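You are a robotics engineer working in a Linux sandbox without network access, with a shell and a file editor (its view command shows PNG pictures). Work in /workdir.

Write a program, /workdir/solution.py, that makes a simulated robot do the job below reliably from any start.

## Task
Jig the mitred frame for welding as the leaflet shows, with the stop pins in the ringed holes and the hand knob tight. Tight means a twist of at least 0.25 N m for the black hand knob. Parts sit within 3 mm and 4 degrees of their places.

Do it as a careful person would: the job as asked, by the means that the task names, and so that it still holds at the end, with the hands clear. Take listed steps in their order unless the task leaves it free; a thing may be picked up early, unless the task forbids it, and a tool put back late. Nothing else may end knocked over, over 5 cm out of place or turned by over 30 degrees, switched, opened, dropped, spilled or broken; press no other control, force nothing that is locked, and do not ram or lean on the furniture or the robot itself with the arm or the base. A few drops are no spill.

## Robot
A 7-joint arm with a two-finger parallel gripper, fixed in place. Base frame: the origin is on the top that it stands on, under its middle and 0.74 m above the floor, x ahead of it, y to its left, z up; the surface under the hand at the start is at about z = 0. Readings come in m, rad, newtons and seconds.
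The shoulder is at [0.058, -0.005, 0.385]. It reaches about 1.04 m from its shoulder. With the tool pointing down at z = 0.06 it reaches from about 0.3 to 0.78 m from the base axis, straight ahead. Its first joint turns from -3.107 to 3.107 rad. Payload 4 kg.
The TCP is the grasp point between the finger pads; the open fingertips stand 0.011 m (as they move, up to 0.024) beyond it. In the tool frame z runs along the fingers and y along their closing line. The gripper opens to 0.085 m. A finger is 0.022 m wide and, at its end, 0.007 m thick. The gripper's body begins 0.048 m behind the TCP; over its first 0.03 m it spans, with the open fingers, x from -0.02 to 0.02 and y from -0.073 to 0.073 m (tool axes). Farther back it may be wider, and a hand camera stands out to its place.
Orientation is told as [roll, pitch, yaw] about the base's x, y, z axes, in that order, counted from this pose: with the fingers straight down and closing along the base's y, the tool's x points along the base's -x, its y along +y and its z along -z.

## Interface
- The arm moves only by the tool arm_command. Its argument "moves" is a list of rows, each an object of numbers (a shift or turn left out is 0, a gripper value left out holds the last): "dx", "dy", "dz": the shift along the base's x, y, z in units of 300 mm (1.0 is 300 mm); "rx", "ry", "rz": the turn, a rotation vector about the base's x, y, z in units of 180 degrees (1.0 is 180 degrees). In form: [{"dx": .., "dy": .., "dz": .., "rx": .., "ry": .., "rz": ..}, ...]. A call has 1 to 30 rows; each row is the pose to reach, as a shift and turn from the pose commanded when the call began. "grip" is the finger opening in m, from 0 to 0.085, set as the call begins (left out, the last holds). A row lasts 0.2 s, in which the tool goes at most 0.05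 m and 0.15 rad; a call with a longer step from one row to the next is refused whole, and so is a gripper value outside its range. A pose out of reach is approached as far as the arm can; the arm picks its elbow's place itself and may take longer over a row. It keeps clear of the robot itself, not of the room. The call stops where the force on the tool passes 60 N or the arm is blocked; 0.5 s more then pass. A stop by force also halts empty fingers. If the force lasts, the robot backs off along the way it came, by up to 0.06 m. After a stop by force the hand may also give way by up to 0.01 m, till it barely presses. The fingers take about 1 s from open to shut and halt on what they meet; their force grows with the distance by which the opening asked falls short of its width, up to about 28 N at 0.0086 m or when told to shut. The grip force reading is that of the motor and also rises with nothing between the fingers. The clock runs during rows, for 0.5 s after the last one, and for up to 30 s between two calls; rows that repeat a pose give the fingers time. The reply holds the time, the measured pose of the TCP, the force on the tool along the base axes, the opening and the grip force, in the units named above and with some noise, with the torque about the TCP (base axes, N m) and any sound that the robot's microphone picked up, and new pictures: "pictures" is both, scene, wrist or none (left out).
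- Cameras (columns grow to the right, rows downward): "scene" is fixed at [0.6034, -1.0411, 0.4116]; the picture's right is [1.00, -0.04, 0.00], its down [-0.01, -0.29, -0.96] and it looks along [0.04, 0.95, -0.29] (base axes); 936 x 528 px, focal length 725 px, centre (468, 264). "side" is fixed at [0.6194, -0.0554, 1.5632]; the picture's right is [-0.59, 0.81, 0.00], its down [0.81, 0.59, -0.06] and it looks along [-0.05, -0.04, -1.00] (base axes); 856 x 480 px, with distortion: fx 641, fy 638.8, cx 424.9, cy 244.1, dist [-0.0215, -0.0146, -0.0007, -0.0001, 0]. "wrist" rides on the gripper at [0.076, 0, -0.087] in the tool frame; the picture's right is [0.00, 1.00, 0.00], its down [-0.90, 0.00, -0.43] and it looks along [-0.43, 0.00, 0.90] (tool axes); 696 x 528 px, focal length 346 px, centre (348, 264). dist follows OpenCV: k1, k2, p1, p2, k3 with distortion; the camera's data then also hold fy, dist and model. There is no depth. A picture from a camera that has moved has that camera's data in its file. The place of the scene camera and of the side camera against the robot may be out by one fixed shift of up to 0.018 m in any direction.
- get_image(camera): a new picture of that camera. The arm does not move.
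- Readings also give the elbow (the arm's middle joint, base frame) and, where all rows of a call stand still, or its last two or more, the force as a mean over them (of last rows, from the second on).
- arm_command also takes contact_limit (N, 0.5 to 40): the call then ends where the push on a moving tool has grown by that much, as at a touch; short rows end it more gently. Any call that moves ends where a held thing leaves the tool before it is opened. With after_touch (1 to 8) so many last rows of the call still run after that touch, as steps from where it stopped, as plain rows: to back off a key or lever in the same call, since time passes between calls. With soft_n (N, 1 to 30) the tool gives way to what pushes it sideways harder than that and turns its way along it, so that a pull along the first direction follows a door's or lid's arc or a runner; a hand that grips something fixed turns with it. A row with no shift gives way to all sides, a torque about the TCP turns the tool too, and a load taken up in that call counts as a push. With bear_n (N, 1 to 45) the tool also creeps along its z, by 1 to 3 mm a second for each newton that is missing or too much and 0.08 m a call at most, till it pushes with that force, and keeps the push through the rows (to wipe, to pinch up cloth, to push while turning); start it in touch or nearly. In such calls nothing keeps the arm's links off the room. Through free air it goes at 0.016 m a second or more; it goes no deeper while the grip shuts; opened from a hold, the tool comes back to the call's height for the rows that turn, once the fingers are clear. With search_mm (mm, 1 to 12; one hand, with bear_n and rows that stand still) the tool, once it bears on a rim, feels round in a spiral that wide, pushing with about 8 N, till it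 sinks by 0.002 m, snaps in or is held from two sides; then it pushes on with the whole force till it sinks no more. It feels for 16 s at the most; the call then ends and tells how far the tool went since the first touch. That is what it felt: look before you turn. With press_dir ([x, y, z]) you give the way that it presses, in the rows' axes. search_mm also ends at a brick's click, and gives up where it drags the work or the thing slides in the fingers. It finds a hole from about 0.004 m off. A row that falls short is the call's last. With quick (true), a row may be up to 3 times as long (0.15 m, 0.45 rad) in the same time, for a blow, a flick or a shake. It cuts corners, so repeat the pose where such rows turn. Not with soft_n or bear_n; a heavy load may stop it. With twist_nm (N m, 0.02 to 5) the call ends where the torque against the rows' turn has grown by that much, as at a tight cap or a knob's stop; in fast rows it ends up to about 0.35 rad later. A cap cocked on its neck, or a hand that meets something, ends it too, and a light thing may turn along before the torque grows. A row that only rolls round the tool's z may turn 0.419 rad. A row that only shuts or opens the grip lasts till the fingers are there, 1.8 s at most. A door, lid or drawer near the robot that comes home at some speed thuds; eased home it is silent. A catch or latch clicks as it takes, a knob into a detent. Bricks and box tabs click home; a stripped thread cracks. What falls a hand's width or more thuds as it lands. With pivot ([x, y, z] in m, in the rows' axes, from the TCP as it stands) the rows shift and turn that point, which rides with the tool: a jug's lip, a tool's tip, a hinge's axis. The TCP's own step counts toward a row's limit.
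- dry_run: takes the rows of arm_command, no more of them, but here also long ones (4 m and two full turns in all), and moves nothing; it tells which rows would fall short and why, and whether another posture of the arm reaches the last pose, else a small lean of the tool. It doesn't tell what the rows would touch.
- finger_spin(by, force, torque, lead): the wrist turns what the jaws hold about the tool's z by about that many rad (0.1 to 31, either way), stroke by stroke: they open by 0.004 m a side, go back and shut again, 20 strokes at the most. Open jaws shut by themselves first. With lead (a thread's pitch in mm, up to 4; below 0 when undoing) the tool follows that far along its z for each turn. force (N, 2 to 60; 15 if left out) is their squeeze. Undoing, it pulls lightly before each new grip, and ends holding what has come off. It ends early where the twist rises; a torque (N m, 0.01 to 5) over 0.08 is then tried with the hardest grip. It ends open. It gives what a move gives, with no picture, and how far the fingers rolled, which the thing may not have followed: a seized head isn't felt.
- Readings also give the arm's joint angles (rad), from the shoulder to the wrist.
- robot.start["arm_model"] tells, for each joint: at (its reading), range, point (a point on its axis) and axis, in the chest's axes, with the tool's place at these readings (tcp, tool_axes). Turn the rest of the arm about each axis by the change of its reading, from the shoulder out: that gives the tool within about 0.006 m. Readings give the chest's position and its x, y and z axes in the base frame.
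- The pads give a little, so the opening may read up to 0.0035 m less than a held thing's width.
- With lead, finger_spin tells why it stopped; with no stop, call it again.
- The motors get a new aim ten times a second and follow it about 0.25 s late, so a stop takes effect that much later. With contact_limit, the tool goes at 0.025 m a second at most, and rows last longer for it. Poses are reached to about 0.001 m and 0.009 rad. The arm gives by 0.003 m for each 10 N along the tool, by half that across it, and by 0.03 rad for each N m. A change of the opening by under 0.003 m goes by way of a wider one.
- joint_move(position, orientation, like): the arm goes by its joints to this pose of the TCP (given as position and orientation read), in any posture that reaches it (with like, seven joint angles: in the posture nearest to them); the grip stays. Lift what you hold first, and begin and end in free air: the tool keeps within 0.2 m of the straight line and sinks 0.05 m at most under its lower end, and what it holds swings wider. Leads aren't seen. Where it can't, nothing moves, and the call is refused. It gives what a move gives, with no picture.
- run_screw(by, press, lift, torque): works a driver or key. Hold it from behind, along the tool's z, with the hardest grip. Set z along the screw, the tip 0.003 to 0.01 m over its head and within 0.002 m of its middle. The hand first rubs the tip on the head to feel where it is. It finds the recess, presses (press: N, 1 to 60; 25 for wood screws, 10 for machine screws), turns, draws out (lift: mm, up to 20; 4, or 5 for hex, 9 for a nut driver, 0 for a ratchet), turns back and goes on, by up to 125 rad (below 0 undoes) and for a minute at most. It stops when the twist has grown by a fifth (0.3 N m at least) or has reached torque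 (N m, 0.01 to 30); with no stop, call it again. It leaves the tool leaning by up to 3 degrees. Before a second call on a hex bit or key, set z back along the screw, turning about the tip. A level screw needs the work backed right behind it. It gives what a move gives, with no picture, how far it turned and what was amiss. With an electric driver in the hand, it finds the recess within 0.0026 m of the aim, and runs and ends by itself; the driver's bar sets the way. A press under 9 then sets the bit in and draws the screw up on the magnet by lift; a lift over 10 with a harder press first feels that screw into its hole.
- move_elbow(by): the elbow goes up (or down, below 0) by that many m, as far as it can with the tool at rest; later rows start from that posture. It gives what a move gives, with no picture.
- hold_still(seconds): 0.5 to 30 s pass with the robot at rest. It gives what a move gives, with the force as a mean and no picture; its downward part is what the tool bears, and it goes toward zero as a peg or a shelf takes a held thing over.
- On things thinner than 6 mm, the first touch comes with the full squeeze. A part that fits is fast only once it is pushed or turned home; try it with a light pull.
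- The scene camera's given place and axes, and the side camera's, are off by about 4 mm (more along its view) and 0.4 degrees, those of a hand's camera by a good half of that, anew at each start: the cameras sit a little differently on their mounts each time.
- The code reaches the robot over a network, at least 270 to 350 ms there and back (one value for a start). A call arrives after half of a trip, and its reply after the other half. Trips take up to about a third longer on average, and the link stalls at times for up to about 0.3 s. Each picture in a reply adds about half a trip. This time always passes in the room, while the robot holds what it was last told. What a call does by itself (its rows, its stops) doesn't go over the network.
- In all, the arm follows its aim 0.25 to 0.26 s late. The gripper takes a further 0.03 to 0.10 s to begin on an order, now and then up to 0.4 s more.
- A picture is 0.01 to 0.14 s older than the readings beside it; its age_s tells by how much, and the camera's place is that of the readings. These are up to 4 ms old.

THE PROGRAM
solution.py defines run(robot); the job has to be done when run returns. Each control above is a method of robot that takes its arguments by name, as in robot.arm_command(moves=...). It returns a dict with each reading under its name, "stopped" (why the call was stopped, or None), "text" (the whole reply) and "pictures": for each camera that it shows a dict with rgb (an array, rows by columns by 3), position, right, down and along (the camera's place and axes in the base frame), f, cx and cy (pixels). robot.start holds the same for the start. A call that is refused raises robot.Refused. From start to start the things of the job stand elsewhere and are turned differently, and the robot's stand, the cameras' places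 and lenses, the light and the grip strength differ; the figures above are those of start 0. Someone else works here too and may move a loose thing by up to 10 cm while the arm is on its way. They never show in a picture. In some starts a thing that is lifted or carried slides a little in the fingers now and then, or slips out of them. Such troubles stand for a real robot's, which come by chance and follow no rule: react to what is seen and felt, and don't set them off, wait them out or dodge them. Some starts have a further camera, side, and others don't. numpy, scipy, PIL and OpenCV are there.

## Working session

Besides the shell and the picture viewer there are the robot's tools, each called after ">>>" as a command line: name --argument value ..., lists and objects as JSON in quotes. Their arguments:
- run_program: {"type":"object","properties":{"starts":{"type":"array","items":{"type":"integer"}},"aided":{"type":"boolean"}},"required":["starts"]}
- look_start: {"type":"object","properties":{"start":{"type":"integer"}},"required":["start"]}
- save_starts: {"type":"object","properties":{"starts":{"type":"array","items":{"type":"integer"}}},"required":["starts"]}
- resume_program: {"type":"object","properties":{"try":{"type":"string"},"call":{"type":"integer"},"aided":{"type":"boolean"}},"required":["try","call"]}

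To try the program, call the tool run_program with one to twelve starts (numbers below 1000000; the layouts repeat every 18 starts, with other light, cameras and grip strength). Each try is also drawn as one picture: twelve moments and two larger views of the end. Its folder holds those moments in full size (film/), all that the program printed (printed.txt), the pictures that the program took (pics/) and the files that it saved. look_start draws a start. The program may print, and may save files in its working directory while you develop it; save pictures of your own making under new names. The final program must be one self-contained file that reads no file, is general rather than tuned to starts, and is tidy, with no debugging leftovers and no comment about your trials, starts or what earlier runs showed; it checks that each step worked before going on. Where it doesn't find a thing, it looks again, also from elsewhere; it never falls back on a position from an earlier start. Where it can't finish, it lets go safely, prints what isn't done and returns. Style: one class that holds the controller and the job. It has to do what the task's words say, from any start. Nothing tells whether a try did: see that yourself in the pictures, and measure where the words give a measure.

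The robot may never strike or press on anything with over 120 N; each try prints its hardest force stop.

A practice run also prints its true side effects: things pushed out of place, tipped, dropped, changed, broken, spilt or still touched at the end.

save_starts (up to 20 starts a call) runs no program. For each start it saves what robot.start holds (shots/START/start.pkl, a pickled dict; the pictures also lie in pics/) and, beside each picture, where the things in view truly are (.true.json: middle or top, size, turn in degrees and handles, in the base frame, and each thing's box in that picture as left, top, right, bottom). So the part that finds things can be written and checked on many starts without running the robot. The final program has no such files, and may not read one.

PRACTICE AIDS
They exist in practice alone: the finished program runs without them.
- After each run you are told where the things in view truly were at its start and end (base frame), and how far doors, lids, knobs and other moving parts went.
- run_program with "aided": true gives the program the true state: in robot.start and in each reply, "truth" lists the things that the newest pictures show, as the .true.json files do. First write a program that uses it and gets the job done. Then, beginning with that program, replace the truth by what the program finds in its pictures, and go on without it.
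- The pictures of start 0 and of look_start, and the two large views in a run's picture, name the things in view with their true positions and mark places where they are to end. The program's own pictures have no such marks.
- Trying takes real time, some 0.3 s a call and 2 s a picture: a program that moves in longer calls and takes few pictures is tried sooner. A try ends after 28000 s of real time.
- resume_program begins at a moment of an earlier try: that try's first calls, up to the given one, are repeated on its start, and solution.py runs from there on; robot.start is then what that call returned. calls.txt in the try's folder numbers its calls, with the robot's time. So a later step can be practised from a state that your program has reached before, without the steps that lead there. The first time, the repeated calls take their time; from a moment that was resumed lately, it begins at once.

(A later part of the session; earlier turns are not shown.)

```bash
cd /workdir; cat src/b_vision.py src/c_class.py
```

```text
# ---------------------------------------------------------------- vision

def log_colours(rgb):
    """Log red/green, log blue/green and log green: the first two don't change with shade."""
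    red, green, blue = np.moveaxis(np.log(cv2.GaussianBlur(rgb.astype(np.float32), (0, 0), 0.7) + 6), -1, 0)
    return red - green, blue - green, green


def table_tint(pictures):
    """The commonest tint among the well lit pixels, which is that of the table."""
    redness, blueness, light = np.concatenate([np.reshape(log_colours(rgb[::4, ::4]), (3, -1)) for rgb in pictures], 1)
    tints = np.c_[redness, blueness][light > np.log(70)]
    counts, reds, blues = np.histogram2d(*tints.T, bins=50, range=((-0.4, 0.6), (-0.8, 0.2)))
    i, j = np.unravel_index(np.argmax(cv2.blur(counts, (3, 3))), counts.shape)
    return np.median(tints[np.hypot(*(tints - (reds[i], blues[j])).T) < 0.08], 0)


def colour_maps(rgb, tint, plate):
    """For each colour of thing a mask of its pixels, and a map that falls off at its edges.

    Within the pixels of the plate, grey things are told by how they differ from it.
    """
    redness, blueness, light = log_colours(rgb)
    glare = (rgb[..., 1] > 244) & (blueness < min(-0.08, tint[1] + 0.15))
    lit, white = light > np.log(22), light > np.log(225)
    redness, blueness = redness - tint[0], blueness - tint[1]
    table = (np.hypot(redness, blueness) < 0.07) & (light > np.log(60))
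    light = light - (np.median(light[table]) if table.sum() > 2000 else np.log(160))
    grey = (blueness > 0.12) & (redness < -0.045)
    brass = ((blueness < -0.16) | glare) & (redness < 0.28) & lit
    sheen = cv2.GaussianBlur(blueness - redness + 0.3 * light, (0, 0), 0.8)
    bare = plate * np.clip((sheen - np.median(sheen[plate])) / 0.15 + 1.3, 0, 1) if plate.any() else 0.0
    shaded = plate & (light < np.percentile(light[plate], 35) + 0.45) if plate.any() else plate
    black, steel = (grey | (light < -1.3)) & (bare < 0.5), grey & (light > -0.7)
    hub = binary_fill_holes(brass | (light > 0.25) & ~grey & ~table)
    masks = {'table': table, 'brass': brass | (binary_fill_holes(brass) & white), 'steel': steel, 'bright': steel & ~shaded,
             'black': black, 'hub': hub, 'knob': black | hub, 'pale': grey & (light > -0.35),
             'red': (redness > 0.33) & (blueness > -0.3) & lit, 'ring': (blueness < 0.13) & (light > -0.7),
             'brown': (blueness > 0.055) & (np.abs(redness - 0.05) < 0.12) & (light > -1.5)}
    greyness = np.clip(blueness / 0.25, 0, 1)
    return masks, dict(masks, steel=np.float16(greyness + 1.5 * light), black=np.float16(greyness - 1.8 * light - bare),
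                       red=np.float16(masks['red'] * np.clip(2 + light, 0, 1.5)))


def project(view, points):
    """Pixel places and depths of points; those behind the camera land far outside the picture."""
    local = apply(inverse(view.eye), points)
    depth = local[..., 2:]
    return np.where(depth > 0.01, view.centre + view.f * local[..., :2] / np.maximum(depth, 0.01), -1e5), depth[..., 0]


def sample(image, pixels):
    """The nearest pixels' values, and 0 outside the picture."""
    u, v = np.moveaxis(np.rint(pixels).astype(int), -1, 0)
    inside = (u >= 0) & (u < image.shape[1]) & (v >= 0) & (v < image.shape[0])
    return image[np.where(inside, v, 0), np.where(inside, u, 0)] * inside


def covered(view, solids, grow=2):
    """The pixels that the solids cover."""
    mask = np.zeros(view.rgb.shape[:2], np.uint8)
    for solid in solids:
        pixels, depth = project(view, skin([solid], max(solid[1].max() / 4, 0.008)))
        if (depth > 0.01).sum() > 2:
            cv2.fillConvexPoly(mask, cv2.convexHull(np.rint(pixels[depth > 0.01]).astype(np.int32)), 1)
    return cv2.dilate(mask, np.ones((2 * grow + 1, 2 * grow + 1), np.uint8)) > 0


def apart(view, solids):
    """The view with the pixels that show the solids left out."""
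    return SimpleNamespace(**{**vars(view), 'clear': view.clear & ~covered(view, solids, 1)})


def votes(view, colour, lookalikes, screens):
    """+1 where a pixel has the colour, -1 where it hasn't, and 0 where it can't tell."""
    coloured = view.masks[colour]
    unsure = ~view.clear | covered(view, lookalikes) | (covered(view, screens) & ~coloured)
    return np.where(unsure, 0, np.where(coloured, 1, -1)).astype(np.int8)


def evidence(views, ballots, points):
    """The mean vote, from -1 to 1, of the views that can tell about each point."""
    cast = np.array([sample(ballot, project(view, points)[0]) for view, ballot in zip(views, ballots)])
    return cast.sum(0) / np.maximum(np.abs(cast).sum(0), 1)


def ring_centres(view, height):
    """Where the yellow rings in a view lie, if they lie at that height."""
    contours, links = cv2.findContours(view.masks['brass'].astype(np.uint8), cv2.RETR_CCOMP, cv2.CHAIN_APPROX_NONE)
    centres = []
    for contour, link in zip(contours, links[0] if contours else ()):
        if link[2] >= 0:
            rays = np.c_[(contour[:, 0] - view.centre) / view.f, np.ones(len(contour))] @ view.eye[:3, :3].T
            rim = view.eye[:2, 3] + rays[:, :2] * (height - view.eye[2, 3]) / rays[:, 2:]
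            if np.abs(np.hypot(*(rim - rim.mean(0)).T) - 0.0165).max() < 0.004:
                centres.append(rim.mean(0))
    return centres


def lattice(low, high, cell):
    """A grid of level places, indexed by x and then y."""
    return np.stack(np.meshgrid(*(np.arange(a, b, cell) for a, b in zip(low, high)), indexing='ij'), -1)


def inset(polygon, places):
    """How far inside a convex polygon the places lie."""
    outward = unit((np.roll(polygon, -1, 0) - polygon)[:, ::-1] * (1, -1))
    return np.min(np.sum(polygon * outward, 1) - places[..., :2] @ outward.T, -1)


def footprints(views, ballots, size, heights, area, near=None, cell=0.003):
    """Yield level poses in the area, best first, at which a prism of that size and span of heights fits the votes."""
    low, high = area.min(0), area.max(0)
    if near is not None:
        low, high = np.clip(near - 0.17, low, high), np.clip(near + 0.17, low, high)
    grid = lattice(low - size[0] / 2, high + size[0] / 2, cell)
    found = np.min([evidence(views, ballots, np.insert(grid, 2, z, -1)) for z in heights], 0)
    half = np.array(size) / 2
    stride = max(1, int(half[1] / cell / 4) + 1)
    seeds = np.argwhere(cv2.blur(found, (2 * stride + 1,) * 2)[::stride, ::stride] > 0.3) * stride
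    seeds = seeds[inset(area, grid[seeds[:, 0], seeds[:, 1]]) > 0.035]
    along, across = np.linspace(-1, 1, 4 + int(half[0] / half[1])), np.linspace(-1, 1, 4)
    inside = np.array(list(product(along, across))) * (half - min(0.35 * half[1], 0.007))
    around = np.array([(a, s) for a in along for s in (-1, 1)] + [(s, a) for a in 2 * list(across) for s in (-1, 1)])
    around = np.where(np.abs(around) == 1, around * (half + 0.008), around * half)
    yaws = np.linspace(0, np.pi, 1 if size[0] == size[1] else int(half[0] / 0.0025), endpoint=False)
    scores = np.zeros((len(seeds), len(yaws)))
    for i, yaw in enumerate(yaws):
        axes = turn(Z * yaw)[:2, :2].T / cell
        scores[:, i] = (sample(found.T, seeds[:, None] + inside @ axes).mean(1)
                        - 0.7 * np.maximum(sample(found.T, seeds[:, None] + around @ axes), 0).mean(1))
    places = grid[seeds[:, 0], seeds[:, 1]]
    while scores.size and scores.max() > 0.35:
        seed, i = np.unravel_index(scores.argmax(), scores.shape)
        pose = shift(*places[seed]) @ turn(Z * yaws[i])
        scores[(np.abs((places - places[seed]) @ pose[:2, :2]) < half + 0.005).all(1)] = 0
        yield pose


def outline(view, hulls, pose, spacing=3.0):
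    """Points along the outline of a thing in the picture, and the outward pixel normals there."""
    shapes = []
    for hull in hulls:
        corners = apply(pose, hull)
        pixels, depth = project(view, corners)
        if depth.min() < 0.011:
            return np.zeros((0, 3)), np.zeros((0, 2))
        order = cv2.convexHull(pixels.astype(np.float32), returnPoints=False)[:, 0]
        order = np.r_[order, order[0]]
        sides = np.diff(pixels[order], axis=0)
        shapes.append((corners[order], pixels[order][:-1], np.hypot(*sides.T), unit(sides[:, ::-1] * (1, -1))))
    points, normals = [], []
    for shape in shapes:
        corners, _, lengths, outward = shape
        run = np.r_[0, np.cumsum(lengths)]
        at = np.arange(spacing / 2, run[-1], max(spacing, run[-1] / 400))
        side = np.searchsorted(run, at) - 1
        here = corners[side] + ((at - run[side]) / lengths[side])[:, None] * (corners[side + 1] - corners[side])
        free = np.ones(len(at), bool)
        for other in shapes:
            if other is not shape:
                free &= ((project(view, here)[0][:, None] - other[1]) * other[3]).sum(-1).max(1) > 1.5
        points.append(here[free])
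        normals.append(outward[side][free])
    return np.vstack(points), np.vstack(normals)


def edges(view, hulls, colour, pose, reach, screens):
    """Seek the real edge across the expected outline.

    Gives the visible outline points, the direction in space in which each shows a shift, how far
    off the edge was found (nan where none was), the size of a pixel there, and the visible share.
    """
    points, normals = outline(view, hulls, pose)
    pixels, depth = project(view, points)
    seen = sample(view.clear, pixels - 4 * normals) & sample(view.clear, pixels + 4 * normals)
    seen[seen] = ~blocked(view.eye[:3, 3], points[seen], screens)
    points, normals, pixels, grain = points[seen], normals[seen], pixels[seen], depth[seen] / view.f
    if not seen.any():
        return points, points, grain, grain, 0.0

    def profile(image, offsets):
        places = pixels[:, None] + offsets[..., None] * normals[:, None]
        return map_coordinates(image, (places[..., 1], places[..., 0]), np.float32, order=1, mode='nearest')

    span = max(2.5, reach / np.median(grain))
    offsets = np.arange(-span - 2.5, span + 2.75, 0.5)
    level = profile(view.maps[colour].astype(np.float32), offsets[None])
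    drop = (level[:, :-10] + level[:, 2:-8] - level[:, 8:-2] - level[:, 10:]) / 2
    best = np.argmax(drop * (1 - 0.35 * np.abs(offsets[5:-5]) / span), 1)
    found = drop[np.arange(len(best)), best] > 0.5
    offset = offsets[5:-5][best]
    near = np.arange(-2.5, 2.6, 0.5)
    for _ in range(2):
        colours = np.stack([profile(view.rgb[..., c], offset[:, None] + near) for c in range(3)], -1)
        change = unit(colours[:, -3:].sum(1) - colours[:, :3].sum(1))
        slope = np.maximum(np.sum(np.diff(colours, axis=1) * change[:, None], -1), 1e-3) ** 2
        offset = offset + slope @ (near[1:] - 0.25) / slope.sum(1)
    lean = np.sum(normals * (pixels - view.centre), 1) / view.f
    directions = np.c_[normals, -lean] @ view.eye[:3, :3].T
    return points, directions, np.where(found, offset * grain, np.nan), grain, seen.mean()


def robust_step(rows, misses, grain, reach, spread, so_far):
    """The least squares step for edge misses, blind to outliers and held by a prior of that spread."""
    found = np.isfinite(misses)
    rows, misses, noise = rows[found], misses[found], 1.5 * grain[found]
    width, step = np.maximum(reach / 3, 0.7 * grain[found]), np.zeros(len(spread))
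    for _ in range(4):
        weighted = rows.T / (noise ** 2 * (1 + ((misses - rows @ step) / width) ** 2) ** 2)
        step = np.linalg.solve(weighted @ rows + np.diag(spread ** -2.0), weighted @ misses - so_far / spread ** 2)
    return step


def fit(views, hulls, colour, pose, spread, reach=0.006, screens=(), axes=np.eye(3)):
    """Fit a thing's outline to the pictures; spread is the prior on its shift and turn along the axes.

    Gives the pose, the share of the visible outline that lies on edges, and how many views' worth was visible.
    """
    total, spread = np.zeros(6), np.array(spread, float)
    for within in np.geomspace(reach, 0.0015, 5):
        found = [edges(view, hulls, colour, pose, within, screens) for view in views]
        points, directions, misses, grain = (np.concatenate([one[i] for one in found]) for i in range(4))
        rows = np.c_[directions @ axes, np.cross(points - pose[:3, 3], directions) @ axes]
        step = robust_step(rows, misses, grain, within, spread, total)
        total += step
        pose = moved(pose, np.r_[axes @ step[:3], axes @ step[3:]])
    on_edge = 1 / (1 + ((np.nan_to_num(misses, nan=1.0) - rows @ step) / np.maximum(1.5 * grain, 0.0012)) ** 4)
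    return pose, on_edge.sum() / max(len(on_edge), 1), sum(one[4] for one in found)



def mitre_misses(views, kind, pose, screens):
    """For each of a tube's mitred ends, how far along the tube its edge was found from where it should be (nan: not found)."""
    found = [edges(view, MODELS[kind].hulls, 'steel', pose, 0.003, screens) for view in views]
    points, directions, misses = (np.concatenate([one[i] for one in found]) for i in range(3))
    x, y, _ = apply(inverse(pose), points).T
    ends = [(x * end > 0) & (np.abs(y) < 0.008) for end in (1, -1)]
    return [misses[end] / (directions[end] @ pose[:3, 0]) for end in ends]


def by_mitres(views, kind, pose, screens):
    """A tube's pose moved onto its two mitred ends, which show more sharply than its rounded sides."""
    ends = [misses[np.isfinite(misses)] for misses in mitre_misses(views, kind, pose, screens)]
    if min(map(len, ends)) < 4:
        return pose
    front, back = map(np.median, ends)
    return pose @ shift((front + back) / 2, (back - front) / 2)

class Trouble(Exception):
    """A step didn't go as planned."""


class FrameJigger:
    """Drives the arm, keeps a model of the bench, and does the job."""

    def __init__(self, robot):
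        self.robot = robot
        self.reading = robot.start
        picture = robot.start['pictures']['wrist']
        axes = Rotation.from_matrix(np.column_stack([picture[k] for k in ('right', 'down', 'along')]))
        self.mount = inverse(self.pose) @ frame(axes.as_matrix(), picture['position'])
        self.tint = None
        self.plate = None
        self.table = 0.0
        self.fixtures = {'stand': STAND}
        self.parts = []
        self.failures = []
        self.held = None
        self.hold = None
        self.width = None
        self.engaged = False
        self.scans = 0
        self.nudges = 0

    @property
    def pose(self):
        """The measured pose of the TCP."""
        axes = Rotation.from_euler('xyz', self.reading['orientation']).as_matrix()
        return frame(axes, self.reading['position']) @ DOWN
```

```bash
cd /workdir; cat src/d_see.py
```

```text
    # ------------------------------------------------------------ seeing

    def located(self, without=None):
        """The parts that lie at a known place, bar one."""
        return [part for part in self.parts if part is not without and part is not self.held and not part.lost]

    def part_solids(self, without=None):
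        return [solid for part in self.located(without) for solid in placed(part.pose, MODELS[part.kind].solids)]

    def solids(self, without=None):
        """All that is known to stand on the bench, bar one part."""
        return sum(self.fixtures.values(), []) + self.part_solids(without)

    def develop(self, view):
        """Give a view its camera pose, the mask of what the fingers leave clear, and its colour maps."""
        view.eye = view.hand @ self.mount
        view.clear = ~covered(view, placed(view.hand, finger_solids(view.opening)), 4)
        view.clear[[0, -1]] = view.clear[:, [0, -1]] = False
        plate = view.clear & covered(view, self.fixtures.get('plate', [])[:1], 0)
        view.masks, view.maps = colour_maps(view.rgb, self.tint, plate)

    def find_plate(self, views):
        """Match the pattern of the ringed holes to the rings in the views."""
        centres = np.reshape([centre for view in views for centre in ring_centres(view, PLATE_TOP)], (-1, 2))
        best = 3.0
        for yaw in np.radians(np.arange(0, 180, 1.5) if len(centres) else []):
            pattern = RINGED_HOLES @ turn(Z * yaw)[:2, :2].T
            places = (centres[:, None] - pattern).reshape(-1, 2)
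            misses = np.linalg.norm((places[:, None] + pattern)[:, :, None] - centres, axis=-1).min(-1)
            scores = np.exp(-(misses / 0.008) ** 2).sum(1)
            if scores.max() > best:
                best, pose = scores.max(), shift(*places[scores.argmax()], PLATE_TOP) @ turn(Z * yaw)
                self.plate = pose if pose[:2, 1] @ pose[:2, 3] > 0 else pose @ turn(Z * np.pi)
        if self.plate is None:
            raise Trouble('the plate was not found')

    def calibrate(self, views):
        """Refine the plate's pose and the camera's mounting together, on the rings."""
        spread, total = np.r_[0.01, 0.01, 0.002, 0.05, [0.002] * 3, [0.004] * 3], np.zeros(10)
        screens = STAND + self.fixtures.get('leaflet', [])
        for reach in (0.004, 0.003, 0.002, 0.0015, 0.0015):
            rows, misses, grains = [], [], []
            for view in views:
                points, directions, miss, grain, _ = edges(view, MODELS['plate'].hulls, 'ring', self.plate, reach, screens)
                axes = view.eye[:3, :3]
                rows.append(np.c_[directions, np.cross(points - self.plate[:3, 3], directions)[:, 2],
                                  -directions @ axes, -np.cross(points - view.eye[:3, 3], directions) @ axes])
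                misses.append(miss)
                grains.append(grain)
            step = robust_step(np.vstack(rows), np.hstack(misses), np.hstack(grains), reach, spread, total)
            total += step
            self.plate = moved(self.plate, np.r_[step[:3], 0, 0, step[3]])
            self.mount = self.mount @ shift(*step[4:7]) @ turn(step[7:])
            for view in views:
                view.eye = view.hand @ self.mount
        self.table = self.plate[2, 3] - PLATE_TOP
        self.fixtures['plate'] = placed(self.plate, MODELS['plate'].solids)

    def find_leaflet(self, views):
        """Find the leaflet, which leans behind the plate."""
        bench = self.plate @ shift(z=-PLATE_TOP)
        ballots = [votes(view, 'pale', STAND + self.fixtures['plate'], []) for view in views]
        ticks = np.linspace(-1, 1, 6)
        inside = np.array([(0.198 * x, 0.14 * y, 0) for x in ticks for y in ticks])
        around = np.array([(0.225 * x, 0.167 * y, 0) for x in ticks for y in ticks if max(abs(x), abs(y)) == 1])
        places = np.array(list(product(np.arange(-0.5, 0.5, 0.015), np.arange(0.15, 0.5, 0.015), [0])))
        guesses = []
        for yaw in np.radians(np.arange(-30, 31, 4)):
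            points = apply(turn(Z * yaw) @ LEAFLET_FACE, np.r_[inside, around])
            found = evidence(views, ballots, apply(bench, places[:, None] + points))
            scores = found[:, :len(inside)].mean(1) - found[:, len(inside):].mean(1)
            guesses.append((scores.max(), bench @ shift(*places[scores.argmax()]) @ turn(Z * yaw)))
        score, pose = max(guesses, key=lambda guess: guess[0])
        if score < 0.6:
            raise Trouble('the leaflet was not found')
        self.leaflet = fit(views, MODELS['leaflet'].hulls, 'pale', pose, LEVEL, 0.015, self.fixtures['plate'])[0]
        self.fixtures['leaflet'] = placed(self.leaflet, MODELS['leaflet'].solids)

    def find_bench(self, views):
        """Outline the table top. A wall rises from its edge behind the leaflet."""
        grid = np.insert(lattice((-0.3, -1.2), (1.3, 1.2), 0.01), 2, self.table, -1)
        ballots = [votes(view, 'table', [], self.solids()) for view in views]
        wood = cv2.morphologyEx(np.uint8(evidence(views, ballots, grid) > 0.3), cv2.MORPH_OPEN, np.ones((3, 3)))
        bench = self.plate @ shift(z=-PLATE_TOP)
        under = distance(grid, placed(bench, [box((-0.25, -0.2, -0.01), (0.25, 0.2, 0.01))])) < 0
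        labels = cv2.connectedComponents(wood | under)[1]
        top = grid[labels == labels[under][0]]
        self.bench = cv2.convexHull(np.float32(top[:, :2]))[:, 0]
        wall = apply(inverse(bench), top)[:, 1].max() - 0.01
        self.fixtures['wall'] = placed(bench, [box((-1.5, wall, 0), (1.5, wall + 0.3, 1.2))])

    def lookalikes(self, colour, without=None, rings=True):
        """What is known to have this colour, bar one part."""
        solids = [solid for part in self.located(without) if colour in (MODELS[part.kind].colour, 'black')
                  for solid in placed(part.pose, MODELS[part.kind].solids)]
        if rings and colour in ('brass', 'black'):
            solids += placed(self.plate, [post(0.017, -0.001, 0, *hole) for hole in RINGED_HOLES])
        return solids

    def sifted(self, views, kind, without=None, rings=True):
        """The views less the places where a part would merge with a thing of its own colour. Tubes keep a dark seam."""
        if kind in TUBES:
            return views
        return [apart(view, self.lookalikes(MODELS[kind].colour, without, rings)) for view in views]

    def ballots(self, views, colour, on_plate=False):
        """The views' votes for a further thing of this colour; the look of what is already known doesn't count."""
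        fixed = [solid for name, solids in self.fixtures.items() if name != 'wall' and not on_plate for solid in solids]
        screens = fixed + self.part_solids()
        lookalikes = self.lookalikes(colour) + self.fixtures['leaflet'] + (STAND if on_plate else [])
        mask = 'knob' if colour == 'black' else 'bright' if colour == 'steel' and on_plate else colour
        return [votes(view, mask, lookalikes + ([] if colour in ('brass', 'red') else fixed), screens) for view in views]

    def measure_flat(self, views, kind, pose, screens):
        """Fit a part without changing its height or tilt."""
        shape = MODELS[kind]
        pose, share, seen = fit(views, shape.hulls, shape.colour, pose, LEVEL, 0.005, screens)
        return by_mitres(views, kind, pose, screens) if kind in TUBES else pose, share, seen

    def measure(self, views, kind, pose, screens, reach=0.007):
        """Fit a part as lying flat on what is under it, unless a tilted pose suits the pictures clearly better."""
        shape = MODELS[kind]
        if tumbled(kind, pose):
            return fit(views, shape.hulls, shape.colour, pose, LEVEL, reach, screens)
        free = fit(views, shape.hulls, shape.colour, pose, PITCHED if kind in TUBES else FREE, reach, screens, pose[:3, :3])
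        flat = levelled(kind, free[0])
        tilted = np.ptp(apply(free[0], shape.core) - apply(flat, shape.core), axis=0).max() > 0.004
        lowest = apply(flat, shape.skin)[:, 2].min() - self.table
        floor = min(shape.floors, key=lambda z: abs(z - lowest))
        flat = self.measure_flat(views, kind, shift(z=floor - lowest) @ flat, screens)
        sunk = apply(free[0], shape.skin)[:, 2].min() < self.table - 0.005
        return free if flat[1] < 0.7 and free[1] > flat[1] + (0.15 if tilted else 0.3) and not sunk else flat

    def on_its_side(self, tube, views):
        """Whether a tube shows no mitres from above."""
        misses = np.concatenate(mitre_misses(views, tube.kind, tube.pose, self.solids(tube)))
        self.noted3(misses)
        return len(misses) > 10 and np.mean(np.abs(misses) < 0.0015) < 0.3

    def noted3(self, *a):
        pass

    def lacking(self, kind):
        return MODELS[kind].count - sum(part.kind == kind for part in self.parts)

    def candidates(self, views, kind, near):
        """Rough poses at which the votes suggest a part: on the table, on the plate or on top of the frame."""
        top = apply(self.plate, 1.12 * face(0.175, 0.125, 0)[[0, 2, 3, 1]])[:, :2]
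        for area, floors in ((self.bench, [0.0]), (top, [z for z in MODELS[kind].floors if z >= PLATE_TOP])):
            ballots = self.ballots(views, MODELS[kind].colour, area is top)
            for floor, (size, heights, rests) in product(np.add(floors, self.table), RESTS[kind]):
                places = footprints(views, ballots, size, np.add(heights, floor), area, near)
                for place, rest in product(islice(places, self.lacking(kind) + (1 if kind == 'knob' else 3)), rests):
                    yield shift(z=floor) @ place @ rest

    def seek(self, views, near=None, guesses=()):
        """Add to the model the parts that it lacks and that the views show, anywhere or near a place."""
        for kind in filter(self.lacking, PARTS):
            shape, screens, finds = MODELS[kind], self.solids(), []
            ballots, sifted = self.ballots(views, shape.colour), self.sifted(views, kind)
            starts = [guess.pose for guess in guesses if guess.kind == kind] + list(self.candidates(views, kind, near))
            slots = [self.slot_pose(kind, slot) for slot in self.open_slots(kind)]
            starts += [pose for pose in slots if self.support(views, kind, pose)[0] > 0.8]
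            beyond = shape.core.mean(0) + np.outer((-1, 1), X * np.ptp(shape.core[:, 0]) * 0.85)
            for start in starts:
                pose, share, _ = self.measure(sifted, kind, start, screens)
                overrun = np.maximum(evidence(views, ballots, apply(pose, beyond)), 0).mean() * (kind != 'pin')
                finds.append((share * self.support(views, kind, pose)[0] - 0.6 * overrun, pose))
            for merit, pose in sorted(finds, key=lambda find: -find[0]):
                inside = np.mean(distance(apply(pose, shape.core), self.solids()) < 0)
                if self.lacking(kind) and merit > (0.55 if kind == 'knob' else 0.35) and inside < 0.3:
                    share, seen = self.support(self.sifted(views, kind, rings=False), kind, pose)
                    if share > 0.75 and seen > 0.4:
                        self.parts.append(SimpleNamespace(kind=kind, pose=pose, slot=self.slot_of(kind, pose), lost=False, put_off=False, share=merit))
        for part in self.parts:
            if part.kind == 'bridge' and 0.013 < part.pose[2, 3] - self.table < 0.021:
                self.fixtures.setdefault('cradle', placed(part.pose, CRADLE))

    def support(self, views, kind, pose, without=None):
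        """The share of the visible core of a part at this pose that has its colour, and how many views' worth is visible."""
        def hits(colour, core, own=()):
            core, screens, found = apply(pose, core), self.solids(without) + placed(pose, own), []
            for view in views:
                pixels = project(view, core)[0]
                visible = sample(view.clear, pixels) & ~blocked(view.eye[:3, 3], core, screens)
                found += list(sample(view.masks[colour], pixels)[visible])
            return found

        shape = MODELS[kind]
        found = hits(shape.colour, shape.core, shape.solids[1:] if tumbled(kind, pose) else ())
        hub = hits('hub', lathe((0.0075, -0.012), (0.0075, -0.007)), shape.solids[:1]) if tumbled(kind, pose) else []
        return min(np.mean(found or 0), np.mean(hub + [True] * 10)), len(found) / len(shape.core)

    def find_rack(self, views):
        ballots = self.ballots(views, 'brown')
        size, heights, (rest,) = RESTS['rack'][0]
        for place in islice(footprints(views, ballots, size, heights, self.bench, cell=0.005), 3):
            pose, share, _ = fit(views, MODELS['rack'].hulls, 'brown', shift(z=self.table) @ place @ rest, LEVEL, 0.012,
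                                 self.solids())
            if share > 0.35:
                self.fixtures['rack'] = placed(pose, MODELS['rack'].solids)
                return


    def find_clutter(self, views):
        """Box whatever else lies on the table, so that it is left alone."""
        grid = np.insert(lattice(self.bench.min(0), self.bench.max(0), 0.004), 2, self.table + 0.008, -1)
        ballots = [votes(view, 'table', [], STAND) for view in views]
        other = ((evidence(views, ballots, grid) < -0.9) & (inset(self.bench, grid) > 0.03)
                 & (distance(grid, self.solids()) > 0.05))
        count, labels = cv2.connectedComponents(cv2.morphologyEx(np.uint8(other), cv2.MORPH_OPEN, np.ones((3, 3))))
        self.fixtures['clutter'] = []
        for blob in (grid[labels == label] for label in range(1, count)):
            centre, size, angle = cv2.minAreaRect(np.float32(blob[:, :2]))
            if len(blob) > 40 and max(size) < 0.2:
                pose = shift(*centre, self.table + 0.011) @ turn(Z * np.radians(angle))
                self.fixtures['clutter'].append((pose, np.r_[np.divide(size, 2) + 0.004, 0.011], 0.0))
```

```bash
cd /workdir; cat src/e_move.py src/f_look.py
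```

```text
    # ------------------------------------------------------------ moving

    def call(self, control, **arguments):
        """Use one of the robot's controls and keep its readings. Gives why it was stopped, if it was."""
        try:
            self.reading = getattr(self.robot, control)(**arguments)
        except self.robot.Refused as refusal:
            raise Trouble(f'{control} was refused: {refusal}') from None
        stopped = self.reading['stopped']
        if self.held and ('left the tool' in (stopped or '') or not self.grips(self.held)):
            part, self.held = self.held, None
            part.pose, part.lost = self.pose @ self.hold, True
            raise Trouble(f'the {part.kind} slipped from the fingers')
        if control != 'move_elbow' and any(key.startswith('out of reach') for key in self.reading):
            raise Trouble('the arm fell short')
        return stopped

    def grips(self, part):
        return abs(self.reading['width'] - self.width) < HANDLING[part.kind].play

    def rows(self, poses):
        """The rows that lead through these poses; turns go on past half a circle without a jump."""
        steps = np.array([difference(self.pose, pose) for pose in poses])
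        for last, step in zip(steps[:, 3:], steps[1:, 3:]):
            if np.linalg.norm(step - last) > np.pi:
                step -= 2 * np.pi * unit(step)
        return [dict(zip(('dx', 'dy', 'dz', 'rx', 'ry', 'rz'), row)) for row in (steps / np.repeat((0.3, np.pi), 3)).tolist()]

    def follow(self, poses, **options):
        return self.call('arm_command', moves=self.rows(poses), **options)

    def line(self, target, stride=0.015, **options):
        """Go straight to a pose near by. Gives why the move was stopped, if it was."""
        step, count = difference(self.pose, target), min(1 + int(effort(self.pose, target) / stride), 29)
        return self.follow([moved(self.pose, step * min(i / count, 1)) for i in range(1, max(count, 2) + 1)], **options)

    def settle(self, target, tolerance=0.0007):
        """Trim away the arm's tracking error."""
        for gain in (1.0, 0.8, 0.7, 0.6, 0.6):
            error = difference(self.pose, target)
            if np.linalg.norm(error * (1, 1, 0.5, 0.06, 0.06, 0.08)) < tolerance:
                return
            self.line(moved(self.pose, gain * error))

    def creep(self, target):
        """Go to a pose by a way that should be free, and stop at any touch."""
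        while True:
            share = min(1.0, 0.022 / max(effort(self.pose, target), 1e-6))
            if self.line(moved(self.pose, difference(self.pose, target) * share), contact_limit=6):
                return effort(self.pose, target) < 0.003
            if share == 1.0:
                return True

    def open_to(self, opening):
        self.follow([self.pose] * 2, grip=opening)

    def moving_points(self, opening=None):
        """The skin of the hand and of what it holds, in the tool frame."""
        points = hand_skin(round(self.reading['width'] if opening is None else opening, 3))
        if self.held:
            points = np.r_[points, np.insert(apply(self.hold, MODELS[self.held.kind].skin), 3, 0, 1)]
        return points

    def room(self, poses, points, solids):
        """The least clearance of points that ride through these poses."""
        cloud = np.vstack([np.c_[apply(pose, points[:, :3]), points[:, 3]] for pose in poses])
        return clearance(cloud, solids, self.table)

    def route(self, target, points):
        """The polar corners of a free way to the target: up, round the robot, and down. None if there is none."""
        start, end, solids = polar(self.pose), polar(target), self.solids()
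        tightest = min(self.room([self.pose], points, solids), self.room([target], points, solids))
        if effort(self.pose, target) < 0.02 and tightest > 0:
            return np.array([start, end])
        for extra, tucked in product((0, 0.02, 0.04, 0.07, 0.11, 0.16, 0.22, 0.28), range(3)):
            stops = np.array([start, start, start, end, end, end])
            stops[1:5, 2] = max(start[2], end[2]) + extra
            if tucked:
                stops[2:4, 1], stops[2:4, 3:5] = np.clip(min(start[1], end[1]), 0.3, 0.36), 0
            if tucked > 1:
                stops[[1, 4], 1] = np.clip(stops[[1, 4], 1], 0.29, 0.69)
            legs = [leg(a, b, 0.016) for a, b in zip(stops, stops[1:])]
            if (np.isfinite(strain(np.array(sum(legs[1:], []))[::-1][:-4])).all()
                    and self.room(sum(legs[1:4], []), points, solids) > 0.012
                    and self.room(legs[0] + legs[4], points, solids) > min(0.008, tightest - 0.001)):
                return stops
        return None

    def sweep(self, stops, **options):
        """Drive through polar corners, easing into each."""
        stride, batch = (0.034 if self.held else 0.043), []
        for start, end in zip(stops, stops[1:]):
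            pieces = np.linspace(start, end, 2 + len(leg(start, end, stride, True)) // 26)
            for poses in (leg(a, b, stride, True) for a, b in zip(pieces, pieces[1:]) if np.abs(a - b).max() > 1e-4):
                if len(batch) + len(poses) > 28:
                    self.drive(batch, **options)
                    batch = []
                batch += poses
        self.drive(batch or [self.pose], **options)

    def drive(self, poses, **options):
        stopped = self.follow(poses + poses[-1:], **options)
        if stopped:
            raise Trouble(f'a free move was stopped: {stopped}')

    def travel(self, target, opening=None):
        stops = self.route(target, np.r_[self.moving_points(), self.moving_points(opening)] if opening else self.moving_points())
        if stops is None:
            raise Trouble('no free way was found')
        self.sweep(stops, **({} if opening is None else {'grip': opening}))

    def feasible(self, stops):
        """Whether the robot itself expects to get through these polar places."""
        poses = [pose for a, b in zip([polar(self.pose), *stops], stops) if np.abs(a - b).max() > 1e-4 for pose in leg(a, b, 0.12)]
        try:
            return not poses or 'would fall short' not in self.robot.dry_run(moves=self.rows(poses[:30]))
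        except self.robot.Refused:
            return True

    def unwind(self, place):
        """Rise over everything and go by the joints to a high polar place, with the elbow up and the wrist unturned."""
        rise = polar(self.pose)
        rise[2] = place[2]
        rise[1], rise[3:5] = np.clip(rise[1], 0.26, 0.6), rise[3:5] * (rise[3] > 0)
        self.line(shift(z=np.clip(0.2 - self.pose[2, 3], 0, 0.1)) @ self.pose, 0.03)
        with suppress(Trouble):
            self.sweep([polar(self.pose), rise], grip=0.0)
        pose = from_polar(*place)
        if self.call('joint_move', position=pose[:3, 3].tolist(), like=[float(place[0]), 0.1, 0, 1.9, 0, 1.1, 0],
                     orientation=Rotation.from_matrix((pose @ DOWN)[:3, :3]).as_euler('xyz').tolist()):
            raise Trouble('the arm could not unwind')

    def keep_posture(self):
        """Keep the elbow up and the wrist unturned, as the reach is reckoned for that."""
        if abs(np.prod(np.sin(self.reading['joint angles'][1:3]))) > 0.2:
            self.call('move_elbow', by=0.2)
        joints = self.reading['joint angles']
        if abs(joints[4]) > 1.9 or abs(joints[2]) > 1.6:
            self.unwind([np.clip(polar(self.pose)[0], -1.1, 1.1), 0.34, 0.375, 0, 0, 0])
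    # ------------------------------------------------------------ looking

    def take_view(self):
        self.follow([self.pose], pictures='wrist')
        picture = self.reading['pictures']['wrist']
        view = SimpleNamespace(rgb=picture['rgb'], hand=self.pose, f=picture['f'],
                               centre=np.array([picture['cx'], picture['cy']]), opening=self.reading['width'])
        if self.tint is not None:
            self.develop(view)
        return view

    def look_at(self, points, span, earlier=(), without=None, rolls=np.radians(np.arange(-135, 136, 45))):
        """Take a view of the points from that far, and from a side that the earlier views lack."""
        centre, solids, options = points.mean(0), self.solids(without), []
        leans = [(0, 0), (0.55, 0), (0.7, 0), (-0.55, 0)] + [0.33 * spin[:2, 0] for spin in spins(8)]
        for lean, roll in product(leans, rolls):
            eye = from_polar(heading(centre - SHOULDER), 0, 0, *lean, roll) @ self.mount
            ray = eye[:3, :3] @ unit(Z - 0.15 * Y)
            eye[:3, 3] = centre - span * ray
            tool = eye @ inverse(self.mount)
            if np.isfinite(strain(tool)):
                x, y, z = apply(inverse(eye), points).T
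                hidden = (blocked(eye[:3, 3], points, solids + placed(tool, finger_solids(self.reading['width'])))
                          | (np.abs(x) > 0.93 * z) | (np.abs(y) > 0.7 * z))
                alike = sum(np.exp((ray @ unit(centre - view.eye[:3, 3]) - 1) / 0.1) for view in earlier)
                travel = effort(self.pose, tool) + abs(polar(tool)[5] - polar(self.pose)[5]) / 6
                options.append((travel + 0.4 * strain(tool) + 1.5 * (1 + ray[2]) + 3 * hidden.mean() + 1.5 * alike, tool))
        for _, tool in sorted(options, key=lambda option: option[0])[:25]:
            if self.room([tool], self.moving_points(), self.solids()) > 0.02:
                stops = self.route(tool, self.moving_points())
                if stops is not None and self.feasible(stops):
                    self.sweep(stops)
                    return self.take_view()
        raise Trouble('no place to look from was found')

    def scan(self):
        """Take views all round the bench from above anything that stands on it, each time from other places."""
        side = 1 if self.pose[1, 3] > 0 else -1
        azimuths = np.radians((-48, -16, 16, 48) if self.scans % 2 else (-64, -32, 0, 32, 64))
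        rings = ((0.42, 0.375, -0.15), (0.46, 0.375, 0.45)) if self.scans % 2 else ((0.305, 0.375, 0.0), (0.33, 0.35, 0.57))
        places = [np.array([sense * side * azimuth, *ring[:2], ring[2], 0, 0])
                  for ring, sense in zip(rings, (-1, 1)) for azimuth in azimuths]
        self.scans += 1
        self.unwind(places[0])
        views = []
        for place in places:
            self.sweep([polar(self.pose), place])
            views.append(self.take_view())
        return views

    def survey(self):
        """Build the model of the bench."""
        self.parts, self.fixtures = [], {'stand': STAND}
        views = self.scan()
        self.tint = table_tint([view.rgb for view in views])
        for view in views:
            self.develop(view)
        self.find_plate(views)
        self.calibrate(views)
        self.find_leaflet(views)
        self.find_bench(views)
        rings = apply(self.plate, np.insert(RINGED_HOLES, 2, 0, 1))
        for roll in np.radians((120, 40, -40, -120)):
            views.append(self.look_at(rings, 0.29, rolls=[roll, 0.75 * roll]))
        self.calibrate(views)
        self.find_rack(views)
        self.seek(views)
        if not any(map(self.lacking, PARTS)):
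            self.find_clutter(views)

    def forget(self, part):
        self.parts = [other for other in self.parts if other is not part]

    def forget_missing(self, views):
        """Drop from the model the loose parts whose places the views show to be empty."""
        for part in self.parts:
            share, seen = self.support(views, part.kind, part.pose, part)
            if part.slot is None and share < 0.6 and seen > 0.5:
                self.forget(part)

    def inspect(self, part):
        """Look at a part's place from two sides and find anew what lies there.

        Gives the part as it was found, or None, and the views.
        """
        shape, views = MODELS[part.kind], []
        points = apply(part.pose, np.vstack(shape.hulls))
        if part.lost:
            points = np.r_[points[:, :2].mean(0), self.table + 0.03] + face(0.08, 0.08, 0)
        for _ in range(2):
            views.append(self.look_at(points, 0.3 if part.lost else 0.2 + 0.3 * np.ptp(shape.skin[:, 0]), views, part))
        self.forget(part)
        self.forget_missing(views)
        known = len(self.parts)
        self.seek(views, part.pose[:2, 3], [part])
        found = [other for other in self.parts[known:] if other.kind == part.kind]
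        return min(found, key=lambda other: np.linalg.norm(other.pose[:3, 3] - part.pose[:3, 3]), default=None), views

    def search(self):
        """Look all over the bench for the parts that are missing."""
        views = self.scan()
        self.forget_missing(views)
        self.seek(views)

    def see_held(self):
        """Measure whether the held part has slid or swung between the fingers."""
        kind, shape = self.held.kind, MODELS[self.held.kind]
        view, = self.sifted([self.take_view()], kind)
        hulls = [apply(inverse(PADS) @ self.hold, hull) for hull in shape.hulls]
        best, merit = None, 0.4
        for slide, swing in product((0, 0.007, -0.007), np.radians((0, 12, -12, 28, -28))):
            start = self.pose @ PADS @ shift(slide) @ turn(Y * swing)
            pose, share, _ = fit([view], hulls, shape.colour, start, IN_HAND, 0.005, (), self.pose[:3, :3])
            share *= self.support([view], kind, pose @ inverse(PADS) @ self.hold)[0]
            if share > merit:
                best, merit = inverse(self.pose) @ pose, share + 0.1
        self.noted2(best, merit)
        if best is not None and np.any(np.abs(difference(PADS, best)[[0, 2, 4]]) > (0.0015, 0.002, 0.05)):
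            self.hold = best @ inverse(PADS) @ self.hold

    def noted2(self, *a):
        pass
```

```bash
cd /workdir; sed -n 1,290p src/g_job.py
```

```text
    # ------------------------------------------------------------ handling

    def fits(self, tool, opening, solids, ways):
        """Whether the open hand has room at a pose and on the given ways out of it."""
        points = hand_skin(round(opening, 3))
        return (self.room([tool], points, solids) > 0.0015
                and self.room([shift(*(way * back)) @ tool for way in ways for back in (0.012, 0.026, 0.04, STAND_OFF)],
                              points, solids) > 0.0015)

    def way_out(self, kind, pose, tool, width, solids):
        """The least level shift after which a gripped part can be lifted, as from under the plate's rim."""
        own, hand = np.insert(apply(inverse(tool) @ pose, MODELS[kind].skin), 3, 0, 1), hand_skin(width)
        beside = [solid for solid in solids if self.room([tool], own, [solid]) > -0.004]
        needed = min(self.room([tool], own, beside), 0.002) - 0.001
        steps = [np.zeros(3)] + [length * spin[:3, 0] for length in (0.0025, 0.006, 0.012, 0.022, 0.035) for spin in spins(12)]
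        for margin, step in product((0.0025, 0), steps):
            slide = [shift(*(step * share)) @ tool for share in (0.3, 0.65, 1)]
            lift = [shift(z=z) @ slide[-1] for z in np.arange(0.007, 0.06, 0.007)]
            if (self.room(slide, own, beside) > needed and self.room(lift, own, beside) > needed + margin
                    and self.room(slide + lift, hand, solids) > 0.001):
                return step
        return None

    def targets(self, part, goals, costs=None):
        """How awkward each grip is at the best of a part's goals, and the best goal at which a grip has room.

        Goals that come with costs are mere places to set it down, for which a rough grip will do.
        """
        how, solids = HANDLING[part.kind], self.solids(part)
        places = np.reshape(goals, (-1, 1, 4, 4)) @ how.tools
        rough, costs = costs is not None, strain(places) + (0 if costs is None else costs[:, None])
        if part.kind == 'knob' and any(map(self.on_stud, goals)):
            costs[places[..., 2, 2] > -0.999] = np.inf

        @lru_cache(maxsize=None)
        def goal_for(grip):
            for index in ranked(costs[:, grip])[:60]:
                tool = places[index, grip]
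                if self.fits(tool, how.widths[grip] + RELEASE, solids, (Z, -tool[:3, 2])):
                    return goals[index]

        return SimpleNamespace(costs=costs.min(0, initial=np.inf), goal_for=goal_for, rough=rough)

    def grip_room(self, tool, width, opening, solids):
        """The least room that the hand has as it comes to a grip and shuts."""
        way = [tool @ shift(z=-back) for back in (0.012, 0.026, 0.04, STAND_OFF)]
        room = self.room([tool], hand_skin(opening), solids)
        if room > -0.004:
            room = min(room, self.room(way, hand_skin(opening), solids), self.room([tool], hand_skin(width), solids) + 0.0003)
        return room if np.isfinite(strain(np.array([tool, way[-1]]))).all() else -1.0

    def eased(self, tool, width, opening, solids):
        """A grip shifted and turned a little about the pads, to where the hand has the most room."""
        def varied(change):
            return (tool @ PADS @ shift(0.004 * change[0], 0, 0.003 * change[1]) @ turn(change[2:] * (0.1, 0.15, 0.1))
                    @ inverse(PADS))

        best = minimize(lambda change: -self.grip_room(varied(change), width, opening, solids), np.zeros(5), method='Nelder-Mead',
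                        bounds=[(-1, 1), (-0.4, 1), (-1, 1), (-1, 1), (-1, 1)],
                        options={'initial_simplex': 0.4 * np.eye(6, 5, -1), 'maxfev': 120})
        return varied(best.x), -best.fun

    def roomy_grips(self, part, pose, targets):
        """Yield (pose as gripped, grip, tool pose, cost) for the grips that have room, easiest first.

        Where a rough grip will do, the nearest misses follow, eased into the room that there is.
        """
        how, solids, misses = HANDLING[part.kind], self.solids(part), []
        starts = pose @ how.turns
        tools = starts[:, None] @ how.tools
        costs = strain(tools) + how.costs + targets.costs
        for failure in self.failures:
            costs += 0.6 * np.exp(-np.sum(((tools - failure)[..., :3, :] * (2, 2, 2, 40)) ** 2, (-1, -2)))
        for start, grip in zip(*np.unravel_index(ranked(costs), costs.shape)):
            room = self.grip_room(tools[start, grip], how.widths[grip], how.openings[grip], solids)
            if room > 0.0015:
                yield starts[start], grip, tools[start, grip], costs[start, grip]
            elif room > -0.004 and targets.rough:
                misses.append((0.0005 * costs[start, grip] - room, start, grip))
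        for _, start, grip in islice((miss for miss in sorted(misses) if targets.goal_for(miss[2]) is not None), 12):
            tool, room = self.eased(tools[start, grip], how.widths[grip], how.openings[grip], solids)
            if room > 0.0012:
                yield starts[start], grip, tool, costs[start, grip]

    def plans(self, part, pose, targets):
        """Yield, easiest first, the grips that suit both a part at this pose and one of its targets."""
        how, stuck = HANDLING[part.kind], 0
        for start, grip, tool, cost in self.roomy_grips(part, pose, targets):
            if targets.goal_for(grip) is not None:
                slide = self.way_out(part.kind, pose, tool, how.widths[grip], self.solids(part))
                if slide is not None:
                    yield SimpleNamespace(start=start, tool=tool, before=tool @ shift(z=-STAND_OFF), width=how.widths[grip],
                                          opening=how.openings[grip], slide=slide, goal=targets.goal_for(grip), cost=cost)
                stuck += slide is None
                if stuck > 25:
                    return

    def plan(self, part, targets):
        """The easiest grip on a part that the robot itself expects to get through with, or None."""
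        for plan in islice(self.plans(part, part.pose, targets), 25):
            place = plan.goal @ inverse(plan.start) @ plan.tool
            if self.feasible(polar(np.array([plan.before, plan.tool, shift(z=0.08) @ plan.tool, shift(z=0.06) @ place, place]))):
                return plan
        return None

    def confirm(self, part, views):
        """Look once more from close by, as the part may have been moved meanwhile."""
        view = self.take_view()
        pose = self.measure(self.sifted(views + [view], part.kind, part), part.kind, part.pose, self.solids(part), 0.004)[0]
        share, seen = self.support([view], part.kind, part.pose, part)
        if share < 0.75 and seen > 0.2 or np.linalg.norm((pose - part.pose)[:3, 3]) > 0.006:
            raise Trouble(f'the {part.kind} is no longer where it was')
        part.pose = pose

    def reach_for(self, part, views, targets):
        """Put the open fingers round a part so that it can be taken to one of its targets. Gives the plan, or None."""
        plan = self.plan(part, targets)
        if plan is None:
            return None
        self.travel(plan.before, plan.opening)
        self.confirm(part, views)
        plan = self.plan(part, targets)
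        if plan is None:
            return None
        self.failures.append(plan.tool)
        if effort(self.pose, plan.before) > 0.004 or abs(self.reading['width'] - plan.opening) > 0.002:
            self.travel(plan.before, plan.opening)
        self.settle(plan.before, (plan.opening - plan.width) / 6)
        self.engaged = True
        if not self.creep(plan.tool):
            raise Trouble(f'the fingers met something on the way to the {part.kind}')
        self.settle(plan.tool)
        self.hold, self.width = inverse(plan.tool) @ plan.start, plan.width
        self.hold[[0, 2], 3] = (inverse(self.pose) @ plan.start)[[0, 2], 3]
        return plan

    def take_hold(self, part):
        self.follow([self.pose], grip=0.0)
        if not self.grips(part):
            raise Trouble(f'the fingers did not close on the {part.kind}')
        self.failures.pop()
        self.held, part.slot = part, None

    def pick(self, part, views, targets):
        """Grip and lift a part so that it can be taken to one of its targets. Gives that goal, or None if no grip suits."""
        plan = self.reach_for(part, views, targets)
        if plan is None:
            return None
        self.take_hold(part)
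        if plan.slide.any():
            self.creep(shift(*plan.slide) @ shift(z=0.001) @ self.pose)
        if not self.creep(shift(z=0.021) @ self.pose):
            raise Trouble(f'the {part.kind} caught on something')
        self.line(shift(z=0.04) @ self.pose)
        return plan.goal

    def put(self, goal, way_in):
        """Bring the held part down on a goal by touch."""
        kind = self.held.kind
        sag = 0.008 if kind in TUBES else 0.0035

        def tool_at(outward, up):
            return shift(z=up) @ goal @ shift(y=outward) @ inverse(self.hold)

        def standing_proud():
            return (self.pose @ self.hold)[2, 3] - goal[2, 3]

        self.travel(tool_at(*way_in[0]))
        for _ in range(3 if kind in SEEN_IN_HAND else 1):
            if kind in SEEN_IN_HAND:
                self.see_held()
            self.settle(tool_at(*way_in[0]), 0.0015)
            if all(self.creep(tool_at(*offsets)) for offsets in way_in[1:]):
                self.settle(tool_at(*way_in[-1]), 0.0005)
                self.line(shift(z=-way_in[-1][1] - 0.007) @ self.pose, contact_limit=7)
            if standing_proud() > sag and kind not in TUBES:
                self.follow([self.pose] * 4, bear_n=10, search_mm=4, press_dir=[0, 0, -1])
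            if standing_proud() < sag:
                return
            self.line(shift(z=way_in[0][1] - standing_proud()) @ self.pose)
        raise Trouble(f'the {kind} would not go down')

    def nudge(self, part, views, goal):
        """Slide a tube that lies almost in its slot the rest of the way. Gives whether it could be gripped."""
        if self.reach_for(part, views, self.targets(part, [goal])) is None:
            return False
        self.nudges += 1
        self.take_hold(part)
        self.settle(goal @ shift(y=-0.0003, z=0.0005) @ inverse(self.hold), 0.0004)
        return True

    def let_go(self):
        """Open the fingers on a part that is down."""
        part, self.held = self.held, None
        part.pose = self.pose @ self.hold
        self.open_to(self.reading['width'] + RELEASE)

    def back_off(self):
        self.engaged = False
        self.creep(self.pose @ shift(z=-0.02))
        self.line(self.pose @ shift(z=0.02 - STAND_OFF))

    def free_spots(self, part):
        """Poses near by in which a part would rest with room all round, and how awkward its way on from each is."""
        how, solids, own = HANDLING[part.kind], self.solids(part), np.insert(MODELS[part.kind].skin, 3, 0, 1)
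        grid = np.insert(lattice(self.bench.min(0), self.bench.max(0), 0.05), 2, self.table + 0.03, -1).reshape(-1, 3)
        radius, away = (np.hypot(*(grid - place)[:, :2].T) for place in (SHOULDER, part.pose[:3, 3]))
        usable = (inset(self.bench, grid) > 0.1) & (abs(radius - 0.47) < 0.15) & (distance(grid, solids) > 0.07) & (away > 0.08)
        slots, spots, costs = self.targets(part, self.goals(part.kind)), [], []
        for place in grid[ranked(np.where(usable, away, np.inf))]:
            for spin, rest in product(spins(12), how.rests):
                spot = shift(*place[:2], self.table) @ spin @ rest
                if clearance(np.c_[apply(spot, own[:, :3]), own[:, 3]], solids, -1, 0.04) > 0.035:
                    onward = next(self.plans(part, spot, slots), None)
                    spots.append(spot)
                    costs.append(onward.cost if onward else 5.0)
            if len(spots) > 50 * len(how.rests):
                break
        turns = how.turns[::6] if len(how.rests) > 1 else how.turns[:1]
        return [spot @ spin for spot in spots for spin in turns], np.repeat(costs, len(turns))

    def set_down(self, goal):
        self.put(goal, SET_DOWN)
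        self.let_go()
        self.back_off()

    def hardship(self, part, pose):
        """Roughly how hard a part would be to grip at a pose, for want of reach or of room."""
        how, radius = HANDLING[part.kind], np.hypot(*(pose[:3, 3] - SHOULDER)[:2])
        plain = np.flatnonzero(how.openings == how.openings[0])[::2]
        tools = (pose @ how.turns[::3])[:, None] @ how.tools[plain]
        costs = strain(tools) + how.costs[plain]
        tools, costs = tools[np.isfinite(costs)], costs[np.isfinite(costs)]
        if len(costs):
            room = rough_room(tools, how.openings[0], self.solids(part), self.table - 0.005)
            costs += 200 * np.maximum(0.005 - room, 0)
        return np.min(costs, initial=4.0) + 6 * max(radius - 0.72, 0.22 - radius, 0)

    def shoves(self, part):
        """Level pushes, best first, as (point pushed, direction, length, the part's likely pose after it).

        A bar is pushed lengthwise, or else near an end, where it swings round rather than rolls over.
        """
        shape, solids, options = MODELS[part.kind], self.solids(part), []
        own, size = np.insert(shape.skin + 0.001 * part.pose[2, :3], 3, 0, 1), np.ptp(shape.skin[:, 0])
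        needed = min(self.room([part.pose], own, solids), 0.004) - 0.0015
        lengthwise = turn(Z * heading(part.pose[:3, 2 if part.kind == 'pin' else 0]))
        levers = {0: (0.99, 1), size / 2 - 0.035: (0, 0.3), 0.035 - size / 2: (0, 0.3)} if size > 0.1 else {0: (0, 1)}
        for spin, lever in product(spins(24), levers):
            way, pose, ends = (lengthwise @ spin)[:3, 0], part.pose, []
            if levers[lever][0] <= abs(spin[0, 0]) <= levers[lever][1]:
                for length in np.arange(0.01, 0.175 if size > 0.1 else 0.085, 0.01):
                    arm = lever * unit(pose[:3, 0] * (1, 1, 0))
                    swing = np.cross(arm, 0.01 * way) / (lever ** 2 + (0.36 * size) ** 2)
                    pose = moved(pose, np.r_[0.01 * way - np.cross(swing, arm), swing])
                    if (abs(way @ unit(arm)) > 0.6 or inset(self.bench, pose[:3, 3]) < 0.06
                            or self.room([pose], own, solids) < needed):
                        break
                    ends.append((apply(part.pose, lever * X), way, length, pose))
            ends = [(3 * end[2] + self.hardship(part, end[3]), *end) for end in ends[2::2]]
            options += sorted(ends, key=lambda end: end[0])[:2]
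        return [option[1:] for option in sorted(options, key=lambda option: option[0])]

    def pusher(self, part, point, way, length):
        """The tool poses between which the shut fingers make a push, from just clear of the part on. None if none will do."""
        shape, hand, solids = MODELS[part.kind], hand_skin(0.0), self.solids(part)
        heights, body, backs = apply(part.pose, shape.skin)[:, 2], placed(part.pose, shape.solids), np.arange(0.2, 0, -0.003)
        behind = point - way * backs[np.argmax(distance(point - np.outer(backs, way), body) < 0.012)]
        tools = turn(Z * heading(point - SHOULDER)) @ STANCES
        tips = face(0.011, 0.007, fingertip(0)) @ tools[:, :3, :3].transpose(0, 2, 1)
        tools[:, :3, 3] = np.c_[behind[:2] - tips.mean(1)[:, :2], heights.min() + 0.006 - tips[..., 2].min(1)]
        askew = 1 - np.abs(unit(tools[:, :2, :2].transpose(0, 2, 1)) @ way[:2]).max(1)
        tools = tools[ranked(strain(tools) + strain(shift(*(length * way)) @ tools) + 2 * askew)]
        for gone in (0, length / 2, length - 0.01):
            tools = tools[rough_room(shift(*(gone * way)) @ tools, 0.0, solids, self.table) > 0.001] if len(tools) else tools
        for tool in tools[:60]:
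            low = apply(tool, hand[:, :3])
            low = low[low[:, 2] < heights.max() + 0.005] - (backs[:, None, None] - 0.01) * way
            back = backs[np.argmax(distance(low, body).min(1) < 0.005) - 1] - 0.01
            path = [shift(*(way * gone)) @ tool for gone in np.linspace(-back, length + 0.006 - back, 12)]
            path = [shift(z=z) @ path[0] for z in (STAND_OFF, 0.035, 0.017)] + path
            if (np.isfinite(strain(np.array(path))).all() and self.room(path, hand, solids) > 0.001
                    and self.feasible(polar(np.array(path)[[0, 3, -1]]))):
                return path[3], path[-1]
        return None

    def shove(self, part, views):
        """Push a part that can't be gripped to where it can be, with the side of the shut fingers."""
        for point, way, length, after in self.shoves(part):
            ends = self.pusher(part, point, way, length)
```

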